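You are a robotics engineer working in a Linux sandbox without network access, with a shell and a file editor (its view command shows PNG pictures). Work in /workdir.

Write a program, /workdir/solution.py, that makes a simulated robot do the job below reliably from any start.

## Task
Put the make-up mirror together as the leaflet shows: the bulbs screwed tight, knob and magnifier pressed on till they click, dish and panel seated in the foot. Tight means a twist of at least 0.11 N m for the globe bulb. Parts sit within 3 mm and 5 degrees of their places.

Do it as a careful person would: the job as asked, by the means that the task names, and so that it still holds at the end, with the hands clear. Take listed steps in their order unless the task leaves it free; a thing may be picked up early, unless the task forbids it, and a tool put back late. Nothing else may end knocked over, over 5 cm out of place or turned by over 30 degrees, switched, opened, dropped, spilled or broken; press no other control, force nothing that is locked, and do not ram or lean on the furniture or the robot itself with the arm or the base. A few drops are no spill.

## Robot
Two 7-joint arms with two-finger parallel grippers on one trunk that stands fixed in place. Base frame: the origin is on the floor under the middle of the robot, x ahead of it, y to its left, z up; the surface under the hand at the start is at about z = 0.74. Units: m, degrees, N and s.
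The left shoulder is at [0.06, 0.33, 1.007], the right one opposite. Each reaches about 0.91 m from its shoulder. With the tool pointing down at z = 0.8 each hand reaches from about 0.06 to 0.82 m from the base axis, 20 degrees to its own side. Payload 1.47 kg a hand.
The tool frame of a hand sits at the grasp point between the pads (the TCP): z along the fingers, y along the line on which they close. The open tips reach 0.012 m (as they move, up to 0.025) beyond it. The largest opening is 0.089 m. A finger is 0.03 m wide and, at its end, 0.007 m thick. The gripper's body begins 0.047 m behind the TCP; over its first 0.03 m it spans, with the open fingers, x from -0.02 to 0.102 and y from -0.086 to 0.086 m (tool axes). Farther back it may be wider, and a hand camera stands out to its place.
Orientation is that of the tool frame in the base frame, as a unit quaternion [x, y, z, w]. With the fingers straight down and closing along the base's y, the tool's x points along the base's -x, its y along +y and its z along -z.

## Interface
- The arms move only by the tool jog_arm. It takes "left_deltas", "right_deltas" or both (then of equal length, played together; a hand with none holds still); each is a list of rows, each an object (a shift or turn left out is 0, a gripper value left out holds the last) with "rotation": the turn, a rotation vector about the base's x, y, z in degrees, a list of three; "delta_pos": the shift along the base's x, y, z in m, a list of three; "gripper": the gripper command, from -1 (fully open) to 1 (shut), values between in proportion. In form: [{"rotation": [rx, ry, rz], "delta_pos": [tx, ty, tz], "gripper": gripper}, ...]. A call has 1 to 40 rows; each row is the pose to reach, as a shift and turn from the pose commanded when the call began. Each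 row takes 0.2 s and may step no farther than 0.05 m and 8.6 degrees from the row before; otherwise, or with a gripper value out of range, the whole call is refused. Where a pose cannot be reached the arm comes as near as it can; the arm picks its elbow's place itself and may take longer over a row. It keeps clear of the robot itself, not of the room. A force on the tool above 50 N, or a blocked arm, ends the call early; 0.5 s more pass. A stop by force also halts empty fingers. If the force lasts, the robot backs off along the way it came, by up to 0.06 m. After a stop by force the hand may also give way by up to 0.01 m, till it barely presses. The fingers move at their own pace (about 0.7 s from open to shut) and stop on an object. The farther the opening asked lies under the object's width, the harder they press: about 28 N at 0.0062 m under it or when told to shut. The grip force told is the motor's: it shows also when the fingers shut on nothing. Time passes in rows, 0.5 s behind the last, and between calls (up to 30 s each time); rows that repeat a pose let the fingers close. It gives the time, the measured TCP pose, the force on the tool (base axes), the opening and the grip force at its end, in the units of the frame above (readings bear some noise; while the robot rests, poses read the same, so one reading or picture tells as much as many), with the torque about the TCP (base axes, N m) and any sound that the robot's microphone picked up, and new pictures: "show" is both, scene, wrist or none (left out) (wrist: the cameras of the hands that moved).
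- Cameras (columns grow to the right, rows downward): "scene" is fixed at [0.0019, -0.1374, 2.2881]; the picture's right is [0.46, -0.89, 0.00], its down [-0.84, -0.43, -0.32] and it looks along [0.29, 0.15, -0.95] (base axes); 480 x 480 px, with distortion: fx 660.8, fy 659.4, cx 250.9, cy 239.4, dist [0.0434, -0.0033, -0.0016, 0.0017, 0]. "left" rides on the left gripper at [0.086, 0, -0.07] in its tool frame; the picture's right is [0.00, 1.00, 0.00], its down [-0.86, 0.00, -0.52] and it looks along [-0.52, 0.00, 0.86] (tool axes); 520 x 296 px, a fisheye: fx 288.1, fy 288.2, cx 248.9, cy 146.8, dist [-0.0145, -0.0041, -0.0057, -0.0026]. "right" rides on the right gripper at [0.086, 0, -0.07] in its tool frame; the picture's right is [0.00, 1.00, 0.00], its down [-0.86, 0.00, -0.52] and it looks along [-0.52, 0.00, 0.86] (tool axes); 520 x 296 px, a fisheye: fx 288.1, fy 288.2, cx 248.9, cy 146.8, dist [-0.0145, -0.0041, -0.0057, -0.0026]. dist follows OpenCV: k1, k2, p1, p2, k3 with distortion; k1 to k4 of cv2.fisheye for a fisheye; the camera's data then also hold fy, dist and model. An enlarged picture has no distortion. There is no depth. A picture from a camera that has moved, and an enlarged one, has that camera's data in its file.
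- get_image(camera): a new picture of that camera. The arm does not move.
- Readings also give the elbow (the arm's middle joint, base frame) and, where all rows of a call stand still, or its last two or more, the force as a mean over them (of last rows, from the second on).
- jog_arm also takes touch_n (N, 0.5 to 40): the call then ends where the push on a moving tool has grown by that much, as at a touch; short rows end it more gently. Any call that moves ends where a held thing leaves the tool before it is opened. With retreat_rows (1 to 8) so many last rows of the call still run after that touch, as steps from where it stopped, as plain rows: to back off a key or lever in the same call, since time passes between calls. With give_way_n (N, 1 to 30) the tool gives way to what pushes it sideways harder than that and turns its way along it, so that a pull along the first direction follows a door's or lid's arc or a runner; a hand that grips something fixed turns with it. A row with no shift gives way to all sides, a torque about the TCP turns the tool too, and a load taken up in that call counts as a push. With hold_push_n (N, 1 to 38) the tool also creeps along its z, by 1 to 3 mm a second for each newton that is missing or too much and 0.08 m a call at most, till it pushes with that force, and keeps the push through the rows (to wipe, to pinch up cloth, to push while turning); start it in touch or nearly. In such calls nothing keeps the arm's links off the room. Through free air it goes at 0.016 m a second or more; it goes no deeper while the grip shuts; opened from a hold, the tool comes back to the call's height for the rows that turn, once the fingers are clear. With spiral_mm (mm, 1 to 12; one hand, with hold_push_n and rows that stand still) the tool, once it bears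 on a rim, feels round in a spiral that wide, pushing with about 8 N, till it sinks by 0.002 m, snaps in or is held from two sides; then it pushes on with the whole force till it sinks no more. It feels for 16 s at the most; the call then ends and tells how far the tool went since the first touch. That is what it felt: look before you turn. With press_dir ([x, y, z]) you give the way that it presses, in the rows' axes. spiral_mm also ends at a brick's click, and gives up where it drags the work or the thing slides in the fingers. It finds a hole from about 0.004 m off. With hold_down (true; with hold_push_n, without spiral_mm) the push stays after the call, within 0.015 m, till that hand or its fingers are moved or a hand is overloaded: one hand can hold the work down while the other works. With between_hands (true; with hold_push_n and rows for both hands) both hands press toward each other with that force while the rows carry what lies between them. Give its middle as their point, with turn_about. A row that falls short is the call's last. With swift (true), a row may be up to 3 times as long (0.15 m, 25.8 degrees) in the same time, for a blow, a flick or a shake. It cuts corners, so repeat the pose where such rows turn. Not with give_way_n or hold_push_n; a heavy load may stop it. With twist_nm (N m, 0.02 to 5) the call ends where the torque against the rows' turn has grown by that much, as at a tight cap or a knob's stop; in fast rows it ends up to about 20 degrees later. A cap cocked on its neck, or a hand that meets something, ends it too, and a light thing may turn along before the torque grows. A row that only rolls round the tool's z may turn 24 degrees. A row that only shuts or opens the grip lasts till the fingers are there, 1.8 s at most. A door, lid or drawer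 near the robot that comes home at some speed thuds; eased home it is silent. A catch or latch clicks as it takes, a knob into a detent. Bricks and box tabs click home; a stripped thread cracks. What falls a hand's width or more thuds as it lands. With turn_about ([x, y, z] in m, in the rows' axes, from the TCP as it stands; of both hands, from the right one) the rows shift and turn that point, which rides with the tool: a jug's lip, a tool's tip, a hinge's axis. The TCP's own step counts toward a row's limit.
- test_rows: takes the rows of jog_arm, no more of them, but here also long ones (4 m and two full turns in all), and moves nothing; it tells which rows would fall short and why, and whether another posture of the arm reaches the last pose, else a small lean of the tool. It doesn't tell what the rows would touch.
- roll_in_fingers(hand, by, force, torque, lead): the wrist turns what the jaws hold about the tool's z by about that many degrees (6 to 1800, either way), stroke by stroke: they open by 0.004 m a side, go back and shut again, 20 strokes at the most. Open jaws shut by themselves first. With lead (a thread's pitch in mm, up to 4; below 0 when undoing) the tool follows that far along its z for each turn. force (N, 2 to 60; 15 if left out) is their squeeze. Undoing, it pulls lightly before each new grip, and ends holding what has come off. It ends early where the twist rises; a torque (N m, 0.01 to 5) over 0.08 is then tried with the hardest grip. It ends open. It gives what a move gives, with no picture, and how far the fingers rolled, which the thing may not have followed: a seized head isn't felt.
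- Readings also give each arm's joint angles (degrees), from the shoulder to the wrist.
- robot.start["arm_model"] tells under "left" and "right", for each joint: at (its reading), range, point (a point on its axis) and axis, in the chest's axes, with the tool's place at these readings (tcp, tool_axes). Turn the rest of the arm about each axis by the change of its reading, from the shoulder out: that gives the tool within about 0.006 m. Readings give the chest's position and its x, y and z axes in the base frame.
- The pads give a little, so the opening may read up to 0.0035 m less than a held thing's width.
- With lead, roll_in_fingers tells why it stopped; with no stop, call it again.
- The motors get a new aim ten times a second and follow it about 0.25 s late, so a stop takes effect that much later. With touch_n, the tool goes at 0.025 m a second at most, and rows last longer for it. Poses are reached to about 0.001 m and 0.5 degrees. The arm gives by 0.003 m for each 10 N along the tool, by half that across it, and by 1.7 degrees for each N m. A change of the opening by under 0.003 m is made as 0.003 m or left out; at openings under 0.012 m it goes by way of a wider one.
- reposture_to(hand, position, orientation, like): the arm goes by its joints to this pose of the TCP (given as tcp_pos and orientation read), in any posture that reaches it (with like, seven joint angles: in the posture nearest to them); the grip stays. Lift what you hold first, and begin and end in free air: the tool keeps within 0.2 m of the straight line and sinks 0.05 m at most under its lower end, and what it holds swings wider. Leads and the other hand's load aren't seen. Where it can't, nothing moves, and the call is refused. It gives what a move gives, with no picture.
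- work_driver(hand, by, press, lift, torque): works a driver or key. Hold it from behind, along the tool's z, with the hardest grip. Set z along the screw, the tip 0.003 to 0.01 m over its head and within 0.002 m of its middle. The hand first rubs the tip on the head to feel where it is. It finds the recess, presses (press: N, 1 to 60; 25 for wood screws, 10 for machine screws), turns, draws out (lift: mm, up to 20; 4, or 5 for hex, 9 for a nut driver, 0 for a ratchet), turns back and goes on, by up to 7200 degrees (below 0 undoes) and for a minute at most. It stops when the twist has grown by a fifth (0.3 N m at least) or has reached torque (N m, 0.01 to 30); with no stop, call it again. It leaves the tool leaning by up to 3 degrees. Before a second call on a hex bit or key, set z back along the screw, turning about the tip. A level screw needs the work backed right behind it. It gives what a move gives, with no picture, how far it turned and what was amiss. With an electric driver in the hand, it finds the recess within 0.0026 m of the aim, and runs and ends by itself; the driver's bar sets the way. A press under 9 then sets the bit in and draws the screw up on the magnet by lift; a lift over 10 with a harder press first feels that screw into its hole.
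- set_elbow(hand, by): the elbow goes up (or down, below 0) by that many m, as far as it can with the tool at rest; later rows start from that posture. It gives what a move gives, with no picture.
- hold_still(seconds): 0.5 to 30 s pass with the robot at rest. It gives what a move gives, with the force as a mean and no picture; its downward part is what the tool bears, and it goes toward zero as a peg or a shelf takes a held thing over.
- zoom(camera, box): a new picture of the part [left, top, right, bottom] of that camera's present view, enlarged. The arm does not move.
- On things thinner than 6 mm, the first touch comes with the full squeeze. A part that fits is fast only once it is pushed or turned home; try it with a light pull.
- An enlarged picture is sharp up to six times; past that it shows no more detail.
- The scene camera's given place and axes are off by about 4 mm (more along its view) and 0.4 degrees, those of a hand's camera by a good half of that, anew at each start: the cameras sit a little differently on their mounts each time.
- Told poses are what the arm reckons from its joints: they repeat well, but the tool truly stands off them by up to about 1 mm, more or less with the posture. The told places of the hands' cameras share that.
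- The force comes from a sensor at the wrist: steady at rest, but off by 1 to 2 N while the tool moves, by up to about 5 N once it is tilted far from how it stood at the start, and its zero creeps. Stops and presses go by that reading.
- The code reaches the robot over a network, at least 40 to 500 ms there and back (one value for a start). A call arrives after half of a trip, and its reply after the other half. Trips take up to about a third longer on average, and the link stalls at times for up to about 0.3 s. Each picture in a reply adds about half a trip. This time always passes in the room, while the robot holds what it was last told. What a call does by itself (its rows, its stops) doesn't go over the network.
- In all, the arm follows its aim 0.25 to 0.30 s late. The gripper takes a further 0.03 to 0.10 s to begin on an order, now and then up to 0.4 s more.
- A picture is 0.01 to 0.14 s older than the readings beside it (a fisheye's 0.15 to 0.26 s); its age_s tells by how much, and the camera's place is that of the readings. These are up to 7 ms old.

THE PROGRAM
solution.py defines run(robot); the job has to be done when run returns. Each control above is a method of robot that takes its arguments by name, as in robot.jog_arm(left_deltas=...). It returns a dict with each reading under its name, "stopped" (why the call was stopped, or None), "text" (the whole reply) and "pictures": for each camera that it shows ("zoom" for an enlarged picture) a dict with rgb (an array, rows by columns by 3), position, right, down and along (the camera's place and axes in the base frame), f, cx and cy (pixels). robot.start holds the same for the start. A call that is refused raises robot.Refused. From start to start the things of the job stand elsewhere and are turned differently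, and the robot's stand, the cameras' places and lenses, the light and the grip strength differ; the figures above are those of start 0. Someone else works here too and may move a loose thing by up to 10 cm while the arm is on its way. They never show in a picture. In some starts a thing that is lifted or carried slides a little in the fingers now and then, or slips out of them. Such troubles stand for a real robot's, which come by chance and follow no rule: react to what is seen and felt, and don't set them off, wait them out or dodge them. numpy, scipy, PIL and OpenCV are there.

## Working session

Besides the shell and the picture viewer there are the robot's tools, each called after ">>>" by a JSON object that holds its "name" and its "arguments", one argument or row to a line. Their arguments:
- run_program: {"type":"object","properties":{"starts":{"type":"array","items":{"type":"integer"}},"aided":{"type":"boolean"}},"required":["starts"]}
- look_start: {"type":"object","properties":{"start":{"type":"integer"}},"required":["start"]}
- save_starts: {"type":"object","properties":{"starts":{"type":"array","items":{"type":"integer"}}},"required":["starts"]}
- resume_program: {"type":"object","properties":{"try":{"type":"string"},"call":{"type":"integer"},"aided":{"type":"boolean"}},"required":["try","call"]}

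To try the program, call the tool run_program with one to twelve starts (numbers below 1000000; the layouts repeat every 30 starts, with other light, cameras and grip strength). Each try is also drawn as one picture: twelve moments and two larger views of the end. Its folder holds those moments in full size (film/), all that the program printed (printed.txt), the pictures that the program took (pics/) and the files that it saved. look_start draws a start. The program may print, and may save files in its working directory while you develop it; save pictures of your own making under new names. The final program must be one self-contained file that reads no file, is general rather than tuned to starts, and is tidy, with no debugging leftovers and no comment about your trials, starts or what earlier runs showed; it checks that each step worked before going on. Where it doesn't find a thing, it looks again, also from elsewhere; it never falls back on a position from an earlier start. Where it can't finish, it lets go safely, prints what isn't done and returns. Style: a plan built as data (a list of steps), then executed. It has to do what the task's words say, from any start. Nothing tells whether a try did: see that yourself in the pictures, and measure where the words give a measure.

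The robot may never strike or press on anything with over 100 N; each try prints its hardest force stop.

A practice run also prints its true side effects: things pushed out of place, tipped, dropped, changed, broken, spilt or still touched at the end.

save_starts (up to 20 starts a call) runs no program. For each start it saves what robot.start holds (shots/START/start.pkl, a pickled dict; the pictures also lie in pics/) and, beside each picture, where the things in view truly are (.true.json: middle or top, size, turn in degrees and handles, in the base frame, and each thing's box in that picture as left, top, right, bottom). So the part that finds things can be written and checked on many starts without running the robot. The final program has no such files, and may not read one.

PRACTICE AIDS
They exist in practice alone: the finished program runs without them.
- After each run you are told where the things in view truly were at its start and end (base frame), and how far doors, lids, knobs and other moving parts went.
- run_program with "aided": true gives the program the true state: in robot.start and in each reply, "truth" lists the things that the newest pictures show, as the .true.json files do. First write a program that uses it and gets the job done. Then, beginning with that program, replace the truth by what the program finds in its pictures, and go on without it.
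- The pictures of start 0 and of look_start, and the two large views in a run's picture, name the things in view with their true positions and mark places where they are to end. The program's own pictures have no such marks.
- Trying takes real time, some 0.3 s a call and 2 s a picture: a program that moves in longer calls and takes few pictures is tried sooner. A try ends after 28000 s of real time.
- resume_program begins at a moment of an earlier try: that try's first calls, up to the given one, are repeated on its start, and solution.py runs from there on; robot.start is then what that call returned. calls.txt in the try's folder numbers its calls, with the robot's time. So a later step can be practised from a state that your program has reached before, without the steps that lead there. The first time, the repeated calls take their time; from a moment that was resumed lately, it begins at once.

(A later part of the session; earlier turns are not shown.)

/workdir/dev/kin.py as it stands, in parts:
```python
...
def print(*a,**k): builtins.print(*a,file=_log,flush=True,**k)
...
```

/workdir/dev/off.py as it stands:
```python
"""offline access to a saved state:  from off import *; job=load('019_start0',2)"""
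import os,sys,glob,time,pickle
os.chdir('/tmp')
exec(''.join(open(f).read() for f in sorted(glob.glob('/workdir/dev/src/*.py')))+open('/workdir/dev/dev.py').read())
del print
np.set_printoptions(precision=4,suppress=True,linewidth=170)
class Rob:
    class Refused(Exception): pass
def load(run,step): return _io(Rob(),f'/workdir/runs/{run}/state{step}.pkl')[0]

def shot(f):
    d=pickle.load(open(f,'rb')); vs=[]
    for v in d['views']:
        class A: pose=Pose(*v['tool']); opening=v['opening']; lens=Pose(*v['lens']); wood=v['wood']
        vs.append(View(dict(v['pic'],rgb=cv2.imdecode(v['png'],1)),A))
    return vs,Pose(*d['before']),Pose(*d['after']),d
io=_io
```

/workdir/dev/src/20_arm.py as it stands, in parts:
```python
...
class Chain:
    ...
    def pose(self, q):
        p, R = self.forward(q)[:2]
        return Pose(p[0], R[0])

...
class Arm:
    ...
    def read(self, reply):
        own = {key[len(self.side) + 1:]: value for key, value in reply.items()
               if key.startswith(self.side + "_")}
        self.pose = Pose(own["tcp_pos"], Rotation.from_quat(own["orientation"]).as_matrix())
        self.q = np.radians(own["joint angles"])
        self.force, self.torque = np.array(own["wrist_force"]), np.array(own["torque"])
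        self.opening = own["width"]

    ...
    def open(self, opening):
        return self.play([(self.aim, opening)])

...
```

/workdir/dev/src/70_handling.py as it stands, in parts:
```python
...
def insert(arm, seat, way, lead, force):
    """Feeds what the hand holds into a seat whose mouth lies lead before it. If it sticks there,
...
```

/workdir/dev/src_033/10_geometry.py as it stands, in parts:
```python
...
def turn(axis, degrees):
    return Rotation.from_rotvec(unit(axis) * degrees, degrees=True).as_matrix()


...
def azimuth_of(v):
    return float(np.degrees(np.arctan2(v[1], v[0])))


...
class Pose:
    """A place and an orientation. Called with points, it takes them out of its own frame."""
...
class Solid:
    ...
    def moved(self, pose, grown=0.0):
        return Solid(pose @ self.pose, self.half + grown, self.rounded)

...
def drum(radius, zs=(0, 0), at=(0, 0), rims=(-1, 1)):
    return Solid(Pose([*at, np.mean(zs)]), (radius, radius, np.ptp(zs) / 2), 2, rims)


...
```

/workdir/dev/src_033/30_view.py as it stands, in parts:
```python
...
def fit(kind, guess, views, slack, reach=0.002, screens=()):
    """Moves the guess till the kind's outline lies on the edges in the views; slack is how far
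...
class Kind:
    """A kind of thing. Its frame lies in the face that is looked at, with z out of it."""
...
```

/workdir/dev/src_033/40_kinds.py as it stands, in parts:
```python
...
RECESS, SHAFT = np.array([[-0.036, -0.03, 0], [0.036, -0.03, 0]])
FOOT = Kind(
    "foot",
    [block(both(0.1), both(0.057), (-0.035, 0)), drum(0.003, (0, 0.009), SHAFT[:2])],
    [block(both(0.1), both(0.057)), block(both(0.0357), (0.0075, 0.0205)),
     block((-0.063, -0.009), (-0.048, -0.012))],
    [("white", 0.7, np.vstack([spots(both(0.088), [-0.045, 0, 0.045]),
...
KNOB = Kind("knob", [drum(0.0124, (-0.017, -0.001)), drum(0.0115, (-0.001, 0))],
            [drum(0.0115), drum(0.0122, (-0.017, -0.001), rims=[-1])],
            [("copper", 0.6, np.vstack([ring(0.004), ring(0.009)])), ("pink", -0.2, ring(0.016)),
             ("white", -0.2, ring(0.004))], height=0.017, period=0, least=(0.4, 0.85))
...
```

```bash
cd /workdir/dev; cat > /tmp/k4.py <<'EOF'
import sys; sys.path.insert(0,'/workdir/dev')
from off import *
import re
np.set_printoptions(precision=2,suppress=True,linewidth=200,floatmode='fixed',sign=' ')
D=[];H=[]
for log in sorted(glob.glob('/workdir/runs/0[34]*/log.txt')):
    L=open(log).read().split('\n'); d=os.path.dirname(log); foot=kn=None; first=True
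    for l in L:
        m=re.match(r'  look  #(\d+) foot',l)
        if m: foot=int(m[1])
        m=re.match(r'  measure  #(\d+) knob',l)
        if m and first:
            first=False
            try: vk,B,K,_=shot(f'{d}/p{int(m[1]):04d}_measure_knob.pkl'); H.append((vk[0],B))
            except Exception: pass
        m=re.match(r'  confirm  #(\d+) (knob)',l)
        if m and foot and int(m[1])==foot+1:
            try: vs,_,F0,_=shot(f'{d}/p{foot:04d}_look_foot.pkl'); vk,_,K,_=shot(f'{d}/p{foot+1:04d}_confirm_{m[2]}.pkl')
            except Exception as e: continue
            F1=fit(FOOT,F0,vs,[0.003,0.003,0.002,0,0,1],0.001,[s.moved(K,0.002) for s in KNOB.body]).pose
            D.append((vk[0],F1))
for rt,rb,h in ((0.0115,0.0122,0.017),(0.0116,0.0123,0.017),(0.0116,0.0124,0.017),(0.01162,0.01235,0.0172),(0.0117,0.0124,0.017),(0.0116,0.0125,0.017)):
    K=Kind('knob',[drum(rb+0.0001,(-h,-0.001)),drum(rt,(-0.001,0))],[drum(rt),drum(rb,(-h,-0.001),rims=[-1])],[],period=0)
    R=[]
    for v,F in D:
        k=fit(K,Pose(F(SHAFT+0.019*Z)),[v],[0.003,0.003,0.003,4,4,0],0.001); C=turn(Z,azimuth_of(v.camera.p-F(SHAFT)))
        R.append([*(1000*C.T@(k.pose.p-F(SHAFT))),*(C.T@k.pose.z)[:2]*57.3,k.match])
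    Q=[]
    for v,B in H:
        k=fit(K,B,[v],[0.003,0.003,0.003,4,4,0],0.001); Q.append([*(1000*v.tool.R.T@(k.pose.p-B.p)),*(v.tool.R.T@k.pose.z)[:2]*57.3,k.match,*(1000*v.tool.R.T@(k.pose(-h*Z)-B(-0.017*Z)))])
    print(rt,rb,h,'seat',np.median(R,0),np.std(R,0)[:3],'hand',np.median(Q,0),np.std(Q,0)[:5])
EOF
python3 /tmp/k4.py
```

```text
0.0115 0.0122 0.017 seat [ 0.86  0.24 19.94 -0.36 -0.13  0.88] [ 0.46  0.25  0.50] hand [ 0.01  0.03 -0.07 -0.31 -0.01  0.97  0.16  0.01 -0.09] [ 0.37  0.25  0.39  0.79  0.36]
0.0116 0.0123 0.017 seat [ 0.28  0.23 19.14 -0.53 -0.09  0.87] [ 0.47  0.25  0.52] hand [-0.53  0.04  0.41 -0.50 -0.03  0.97 -0.35  0.02  0.41] [ 0.37  0.25  0.39  0.82  0.31]
0.0116 0.0124 0.017 seat [-0.01  0.23 18.75 -0.23 -0.09  0.87] [ 0.44  0.25  0.47] hand [-0.78  0.05  0.66 -0.25 -0.04  0.98 -0.67  0.01  0.66] [ 0.37  0.25  0.38  0.83  0.26]
0.01162 0.01235 0.0172 seat [-0.10  0.23 18.65 -0.25 -0.10  0.87] [ 0.47  0.25  0.52] hand [-0.97  0.04  0.84 -0.22 -0.01  0.97 -0.86  0.03  1.04] [ 0.37  0.25  0.39  0.82  0.29]
0.0117 0.0124 0.017 seat [-0.32  0.24 18.36 -0.74 -0.08  0.88] [ 0.46  0.26  0.51] hand [-1.04  0.06  0.90 -0.70 -0.03  0.97 -0.82  0.03  0.90] [ 0.38  0.28  0.37  1.09  0.41]
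0.0116 0.0125 0.017 seat [-0.26  0.22 18.40  0.06 -0.06  0.85] [ 0.41  0.25  0.42] hand [-1.02  0.04  0.91  0.00 -0.04  0.98 -0.98  0.01  0.91] [ 0.38  0.24  0.38  0.84  0.26]
```

```bash
cd /workdir/dev; grep "|\|FAIL" /tmp/s0.txt | tail -20; wc -l /tmp/s0.txt src/*.py; cp -r src src_040; cat src/40_kinds.py
```

```text
167 FAIL at 11 35s moves 327 stand [0.15 0.  ] foam 0.59,0.38,-96 work 0.50,0.15,-70 | 10x screw in bulb 5: there is no room to grip the bulb
196 FAIL at 1 28s moves 2 stand [ 0.05 -0.1 ] foam 0.41,0.25,-109 work - | 10x stand the foot facing the robot: there is no free place to build the mirror
   113 /tmp/s0.txt
   237 src/10_geometry.py
   499 src/20_arm.py
   254 src/30_view.py
    94 src/40_kinds.py
   189 src/50_room.py
   180 src/60_looking.py
   221 src/70_handling.py
   478 src/80_steps.py
    96 src/90_plan.py
  2361 total
# ------------------------------------------------------------------------------ the parts

TABLE = 0.74


def both(half):
    return -half, half


def spots(xs, ys):
    return lattice(xs, ys, [0])


def ring(radius):
    return circle(radius)[0][::2]


RECESS, SHAFT = np.array([[-0.036, -0.03, 0], [0.036, -0.03, 0]])
FOOT = Kind(
    "foot",
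    [block(both(0.1), both(0.057), (-0.035, 0)), drum(0.003, (0, 0.009), SHAFT[:2])],
    [block(both(0.1), both(0.057)), block(both(0.0357), (0.0075, 0.0205)),
     block((-0.063, -0.009), (-0.048, -0.012))],
    [("white", 0.7, np.vstack([spots(both(0.088), [-0.045, 0, 0.045]),
                               spots([-0.04, 0, 0.04], [0.032, 0.047]), spots([0.01], [-0.04])])),
     ("white", -0.3, spots(np.linspace(-0.028, 0.028, 5), [0.014]))],
    height=0.035, cell=0.004, least=(0.75, 0.8))

SOCKETS = spots(both(0.086), [-0.08, 0, 0.08])
PEG = np.array([0.026, -0.07, 0])
PANEL = Kind(
    "panel",
    [block(both(0.11), both(0.12), (-0.018, 0)),
     block(both(0.035), (-0.148, -0.12), (-0.015, -0.003))],
    [block(both(0.11), both(0.12)), block(both(0.062), both(0.106)),
     block(both(0.035), (-0.148, -0.11), (-0.003, -0.003)),
     *[drum(0.0132, at=socket[:2]) for socket in SOCKETS]],
    [("white", 0.7, spots([-0.1, -0.072, 0.072, 0.1], [-0.11, -0.05, -0.03, 0.03, 0.05, 0.11])),
     ("white", -0.3, SOCKETS), ("copper", 0.1, spots([-0.025, 0, 0.025], [-0.14]))],
    height=0.048, cell=0.005, least=(0.72, 0.75))
FOAM = Kind("foam", [block(both(0.07), both(0.09), (-0.048, -0.018))], [], [])

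HOLES = spots([-0.062, 0, 0.062], [0.015, 0.072])
TRAY = Kind(
    "tray",
    [block(both(0.082), (-0.0035, 0.0905), (-0.017, 0)),
     block(both(0.115), both(0.1075), (-0.017, -0.013)),
     *[block(both(0.115), (s * 0.1035, s * 0.1075), (-0.017, 0.001)) for s in (-1, 1)],
     *[block((s * 0.111, s * 0.115), both(0.1075), (-0.017, 0.001)) for s in (-1, 1)]],
    [block(both(0.111), both(0.1035), (0.001, 0.001)), block(both(0.082), (-0.0035, 0.0905)),
     *[drum(0.0065, at=hole[:2]) for hole in HOLES]],
    [("blue", 0.7, np.vstack([spots(both(0.103), np.linspace(-0.09, 0.09, 6)),
                              spots(np.linspace(-0.07, 0.07, 5), [-0.095, -0.025])])),
     ("blue", -0.3, spots([-0.07, -0.03, 0.03, 0.07], [0.01, 0.045, 0.08]))],
    height=0.017, cell=0.004, least=(0.5, 0.8))

KNOB = Kind("knob", [drum(0.0124, (-0.017, -0.001)), drum(0.0115, (-0.001, 0))],
            [drum(0.0115), drum(0.0122, (-0.017, -0.001), rims=[-1])],
            [("copper", 0.6, np.vstack([ring(0.004), ring(0.009)])), ("pink", -0.2, ring(0.016)),
             ("white", -0.2, ring(0.004))], height=0.017, period=0, least=(0.4, 0.85))
DISH = Kind("dish", [block(both(0.0255), both(0.0165), (-0.0235, -0.0006))],
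            [block(both(0.02555), both(0.01655), (-0.0235, -0.0006)),
             block(both(0.0234), both(0.0145), (-0.0006, -0.0006))],
            [("pink", 1.0, spots(np.linspace(-0.022, 0.022, 5), [-0.013, 0, 0.013]))],
            height=0.024, period=180, least=(0.45, 0.85), contrast=(0.3, 0.3, 2.5))
MAGNIFIER = Kind("magnifier", [drum(0.0258, (-0.014, -0.001))],
                 [drum(0.023), drum(0.0258, (-0.014, -0.001))],
                 [("dark", 0.6, ring(0.0247)), ("wood", -0.2, ring(0.012)),
                  ("blue", -0.2, ring(0.012))], height=0.014, period=0, least=(0.6, 0.68))
GLOBE = Kind("bulb", [ball(0.0165)], [ball(0.0165)],
             [("white", 0.7, np.vstack([ring(0.004), ring(0.011)])), ("white", -0.3, ring(0.024))],
             height=0.0165, period=0, least=(0.5, 0.91))
BULB = Kind(    # its z runs from the middle of the globe to the thread
    "bulb",
    [ball(0.0165), drum(0.0122, (0.008, 0.0116)), drum(0.0112, (0.011, 0.0142)),
     drum(0.0105, (0.014, 0.0219)), drum(0.0054, (0.0219, 0.0298)), drum(0.0027, (0.0298, 0.0326))],
    [ball(0.0165), Spindle((0.0098, 0.0133), (0.011, 0.0124), (0.015, 0.011), (0.0215, 0.0105)),
     drum(0.0105, (0.0219, 0.0219)), Spindle((0.0232, 0.0054), (0.0298, 0.0054), (0.0326, 0.0027)),
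     drum(0.0027, (0.0326, 0.0326))],
    [("white", 0.7, np.vstack([ring(0.007) + z * Z for z in (0.017, 0.02)])),
     ("wood", -0.15, ring(0.003) + 0.027 * Z), ("blue", -0.15, ring(0.003) + 0.027 * Z)],
    height=0.0165, period=0)
BULB_TIP = 0.0326 * Z
LEANING = Pose(R=turn(X, -28))
LEAFLET = Kind(
    "leaflet", [block(both(0.222), (0.001, 0.19), (0, 0.3)).moved(LEANING)],
    [block(both(0.21), (0, 0)),
     *[block((x, x), (0, 0), (0, 0.15)).moved(LEANING) for x in both(0.21)]],
    [("white", 0.5, spots(np.linspace(-0.2, 0.2, 21), [0.007, 0.014])),
     ("wood", 0.3, spots(np.linspace(-0.2, 0.2, 21), [-0.012, -0.024])),
     ("wood", 0.2, spots([-0.245, -0.225, 0.225, 0.245], [-0.005, 0.008]))],
    cell=0.004, least=(0.72, 0.85))
```

```bash
cd /workdir/dev; cat src/70_handling.py
```

```text
# ------------------------------------------------------------------------------- handling

WIDTHS = {KNOB: 0.025, DISH: 0.034, MAGNIFIER: 0.052, BULB: 0.033}


def corrected(job, arm, target, pose, earlier=()):
    """Looks at the target once more and returns the pose, planned for it, as it has to be now."""
    planned = target.pose
    job.look(arm, target, earlier)
    now, is_round = target.pose, not target.kind.period
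    if not is_near(planned, now, 0.005, 15 if is_round else 4):
        raise Trouble(f"the {target.name} lies otherwise than it did")
    return pose.shifted(now.p - planned.p) if is_round else now @ planned.inv() @ pose


def reach(arm, goal, thing):
    """Feels its way to the goal, on which nothing is to be met."""
    arm.aim = arm.pose
    if arm.touch(goal.p - arm.pose.p, 5) and distance(goal.p, arm.pose.p) > 0.002:
        raise Trouble(f"the fingers met something on their way to the {thing.name}")


def close_on(arm, thing, near, grip, width):
    """Goes on from the near pose to the grip and takes hold of the thing there."""
    arm.settle_at(grip.shifted(near))
    reach(arm, grip, thing)
    try:
        arm.grip(width)
    except Trouble:
        thing.lose()
        raise
    thing.lay = thing.pose
    arm.take_over(thing)


def take(job, thing, grips, earlier=()):
    """Picks a small part up with the right hand, in the best of the ways that grips offers."""
    arm = job.right
    widths = [WIDTHS[thing.kind]] + [0.052] * (thing.kind is DISH)
    for width, spare in product(widths, (0.014, 0.007)):
        try:
            _, near, grip = arm.go(grips(job, thing, width), width + spare, [thing])
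        except NoRoom:
            continue
        reach(arm, near, thing)
        close_on(arm, thing, near.p - grip.p, corrected(job, arm, thing, grip, earlier), width)
        arm.shift(0.02 * Z, step=0.01)
        return arm.withdraw()
    raise NoRoom(f"there is no room to grip the {thing.name}")


def fetch(job, thing, grips):
    """Picks a small part up; lays its neighbours aside first if they leave no room."""
    earlier = [] if job.room.stands(thing.pose) else [look_over(job, thing)]
    for neighbour in job.room.neighbours(thing):
        try:
            return take(job, thing, grips, earlier)
        except NoRoom:
            with suppress(NoRoom):
                take(job, neighbour, steep_grips if neighbour.kind is BULB else flat_grips)
        if job.right.held:
            lay_down(job)
    take(job, thing, grips, earlier)


def lying_pose(arm):
    """The orientation and height at which to let the held thing go on the table: tilted as it
    lay, a bulb with its thread lowered as far as the hand allows."""
    thing = arm.held
    rise = 90 - angle_between(thing.lay.z, Z)
    most = min(40, rise + 10) if thing.kind is BULB and rise > 0 else 0
    for by in np.linspace(most, 0, 9):
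        pose = Pose(R=turn(heading(azimuth_of(thing.lay.z) + 90), by) @ thing.lay.R)
        own, hand = ((balls @ [0, 0, -1, 1]).max() for balls in (
            carried(pose, thing.kind.balls()), carried(pose @ thing.local.inv(), arm.balls())))
        if hand < own + 0.003:
            break
    return pose.R, TABLE + hand + 0.002


def lay_down(job):
    """Lays what the right hand holds on a free part of the table; a bulb so that the hand can
    come at it from behind its globe."""
    arm, room, thing = job.right, job.room, job.right.held
    job.check_hand(arm)
    R, height = lying_pose(arm)
    places = [Pose([*room.tray.pose.p[:2] + (x, y), height], turn(Z, by) @ R)
              for x, y, by in product(np.arange(-0.06, 0.22, 0.03), np.arange(-0.26, 0.02, 0.03),
                                      range(0, 360, 45))]
    options, above_table = [], arm.obstacles()[1:]
    for place, free in zip(places, room.clearances(thing, places)):
        if free > 0.012 and place.p[1] > room.wall + 0.1:
            cost, grip = 100 * max(0.0, 0.045 - free), place @ thing.local.inv()
            if thing.kind is BULB:
                later = leaning_grip(place, max(20, angle_between(place.z, -Z) - 36), 1, 0.006)
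                cost += min(10, arm.rate([(0, way_in(later))], 0.047, above_table)[0])
            options.append((cost, [grip.shifted(0.04 * Z), grip]))
    grip = arm.go(options)[-1]
    arm.settle_at(grip.shifted(0.006 * Z))
    arm.touch(-0.009 * Z, 2.5, step=0.001)
    arm.release()
    arm.withdraw()


def way_in(grip, back=None):
    """The poses by which a grip is reached: to look from, to feel on from, and the grip."""
    back = -grip.z if back is None else back
    return [grip.shifted(0.065 * back), grip.shifted(0.03 * back), grip]


def flat_grips(job, thing, width):
    """Grips from above, the deeper and the more central the better."""
    if thing.kind is DISH:
        azimuths = azimuth_of(thing.pose.x) + np.array([0, 180]) + 90 * (width > 0.04)
    else:
        azimuths = range(0, 360, 15)
    deepest = {KNOB: 0.0125, DISH: 0.014, MAGNIFIER: 0.0105}[thing.kind]
    for azimuth, less, aside, across in product(
            azimuths, (0, 0.003, 0.0055), (0, 0.005, -0.005, 0.01, -0.01), (0, 0.002, -0.002)):
        offset = Pose([aside, across, deepest - less - fingertip(width)])
        yield (400 * less + 4e4 * aside ** 2 + 800 * abs(across),
               way_in(Pose(thing.pose.p, axes(-Z, heading(azimuth))) @ offset))


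def upright_grips(job, bulb, width):
    """Grips of a standing bulb along its axis, or leaning a little where it is cramped."""
    for azimuth, lean in product(range(0, 360, 15), (0, 7, -7, 14, -14)):
        R = turn(heading(azimuth + 90), lean) @ axes(-Z, heading(azimuth))
        yield 0.3 * abs(lean), way_in(Pose(bulb.pose.p, R) @ Pose(-GLOBE_IN_HAND))


def leaning_grip(bulb, lean, side, low, swing=0, roll=0):
    """A grip of a lying bulb from behind its globe, near the lower corner of the pads."""
    azimuth = azimuth_of(bulb.z)
    R = (turn(Z, swing) @ turn(heading(azimuth), roll)
         @ axes(heading(azimuth, lean - 90), side * heading(azimuth, lean)))
    return Pose(bulb.p, R) @ Pose([side * low, 0, -0.014 - low / 2])


def into_holder(room, in_hand, drops=(0.003,)):
    """The ways to stand a bulb that sits so in the hand into a free hole of the holder; it is let
    go so far above its rest as one of the drops says."""
    taken = [bulb.pose.p for bulb in room.bulbs if not bulb.carrier]
    for hole, azimuth, drop in product(room.holes(), range(0, 360, 30), drops):
        if all(distance(hole, middle) > 0.02 for middle in taken):
            grip = Pose(hole + drop * Z, axes(-Z, heading(azimuth))) @ in_hand.inv()
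            near_mirror = max(0.0, 0.1 - gap(balls_at(hole), room.panel.solids(), 0.1))
            yield (40 * near_mirror + 700 * drop,
                   [grip.shifted(0.04 * Z), grip.shifted(-0.02 * grip.z), grip])


def leaning_grips(job, bulb, width):
    """Grips of a lying bulb from which it can be stood into the holder."""
    tilt = angle_between(bulb.pose.z, -Z)
    hand, solids = hand_balls(width + 0.007), job.room.solids([bulb])
    for (off_axis, side), low, swing, roll in product(
            ((0, 1), (20, 1), (30, 1), (38, 1), (45, 1), (20, -1), (40, -1), (50, -1), (58, -1)),
            (0.003, 0.006, 0.009), (0, 13, -13), (0, 15, -15)):
        grip = leaning_grip(bulb.pose, tilt - off_axis, side, low, swing, roll)
        if (tilt - off_axis > -10 and gap(carried(grip, hand), solids, 0.002) > 0.001
                and any(gap(carried(poses[-1], hand), solids, 0.003) > 0.002
                        for _, poses in into_holder(job.room, grip.inv() @ bulb.pose))):
            cost = 0.04 * off_axis + (side < 0) + 0.05 * (abs(swing) + abs(roll))
            yield cost + 100 * low + 2 * (low > 0.007), way_in(grip, unit(Z - grip.z))


def steep_grips(job, bulb, width):
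    """Steep grips of a lying bulb, only good for laying it down elsewhere. Rolled and shallow,
    they keep one finger above a rim beside the bulb."""
    for lean, side, low, swing, roll, less in product((0, 15, -15, -30), (1, -1), (0.003, 0.009),
                                                      (0, 13, -13), (0, 15, -15, 24, -24), (0, 1)):
        grip = leaning_grip(bulb.pose, lean, side, low, swing, roll)
        grip = grip.shifted(-less * (0.007 - low / 2) * grip.z)
        yield 0.03 * (abs(lean) + abs(swing) + abs(roll)) + 100 * low + 2 * less, way_in(grip)


def stand_up(job, bulb):
    """Moves a lying bulb into the holder, where it can be gripped along its axis."""
    arm, room, tray = job.right, job.room, job.room.tray
    try:
        if arm.held is not bulb:
            take(job, bulb, leaning_grips, [look_over(job, bulb)])
        job.check_hand(arm)
        _, behind, grip = arm.go(into_holder(room, bulb.local, (0.003, 0.006)))
    except NoRoom:
        if arm.held is not bulb:
            fetch(job, bulb, steep_grips)
        return lay_down(job)
    seat = tray.pose.inv() @ grip @ bulb.local
    job.measure(arm, tray, [arm.view()], [0.004, 0.004, 0, 0, 0, 2])
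    job.check_hand(arm)
    if insert(arm, tray.pose @ seat, -Z, STANDING + 0.01 - seat.p[2], 2.5) > 0.003:
        raise Trouble("the bulb does not go into the holder")
    arm.release(by=0.007)
    arm.line(behind, step=0.01)
    arm.withdraw()
    bulb.put(Pose(tray.pose([*seat.p[:2], STANDING]), THREAD_DOWN))


def insert(arm, seat, way, lead, force):
    """Feeds what the hand holds into a seat whose mouth lies lead before it. If it sticks there,
    pushes harder and then feels round for the mouth. Returns by how much it stays short."""
    def short():
        return (seat.p - arm.held.pose.p) @ way

    def feed():
        arm.touch((short() + 0.003) * way, force, step=0.001 + lead / 30)

    arm.settle_at((seat @ arm.held.local.inv()).shifted(-(lead + 0.004) * way))
    free = arm.force
    feed()
    if short() > 0.0015:
        arm.push(8, rows=int(5 + 400 * lead), press_dir=way.tolist())
        if short() > max(0.0025, 0.6 * lead):
            arm.push(9, rows=3, spiral_mm=4, press_dir=way.tolist())
        arm.bear(free - 3 * way, 2.0)
        if short() > 0.004:
            feed()
    return short()
```

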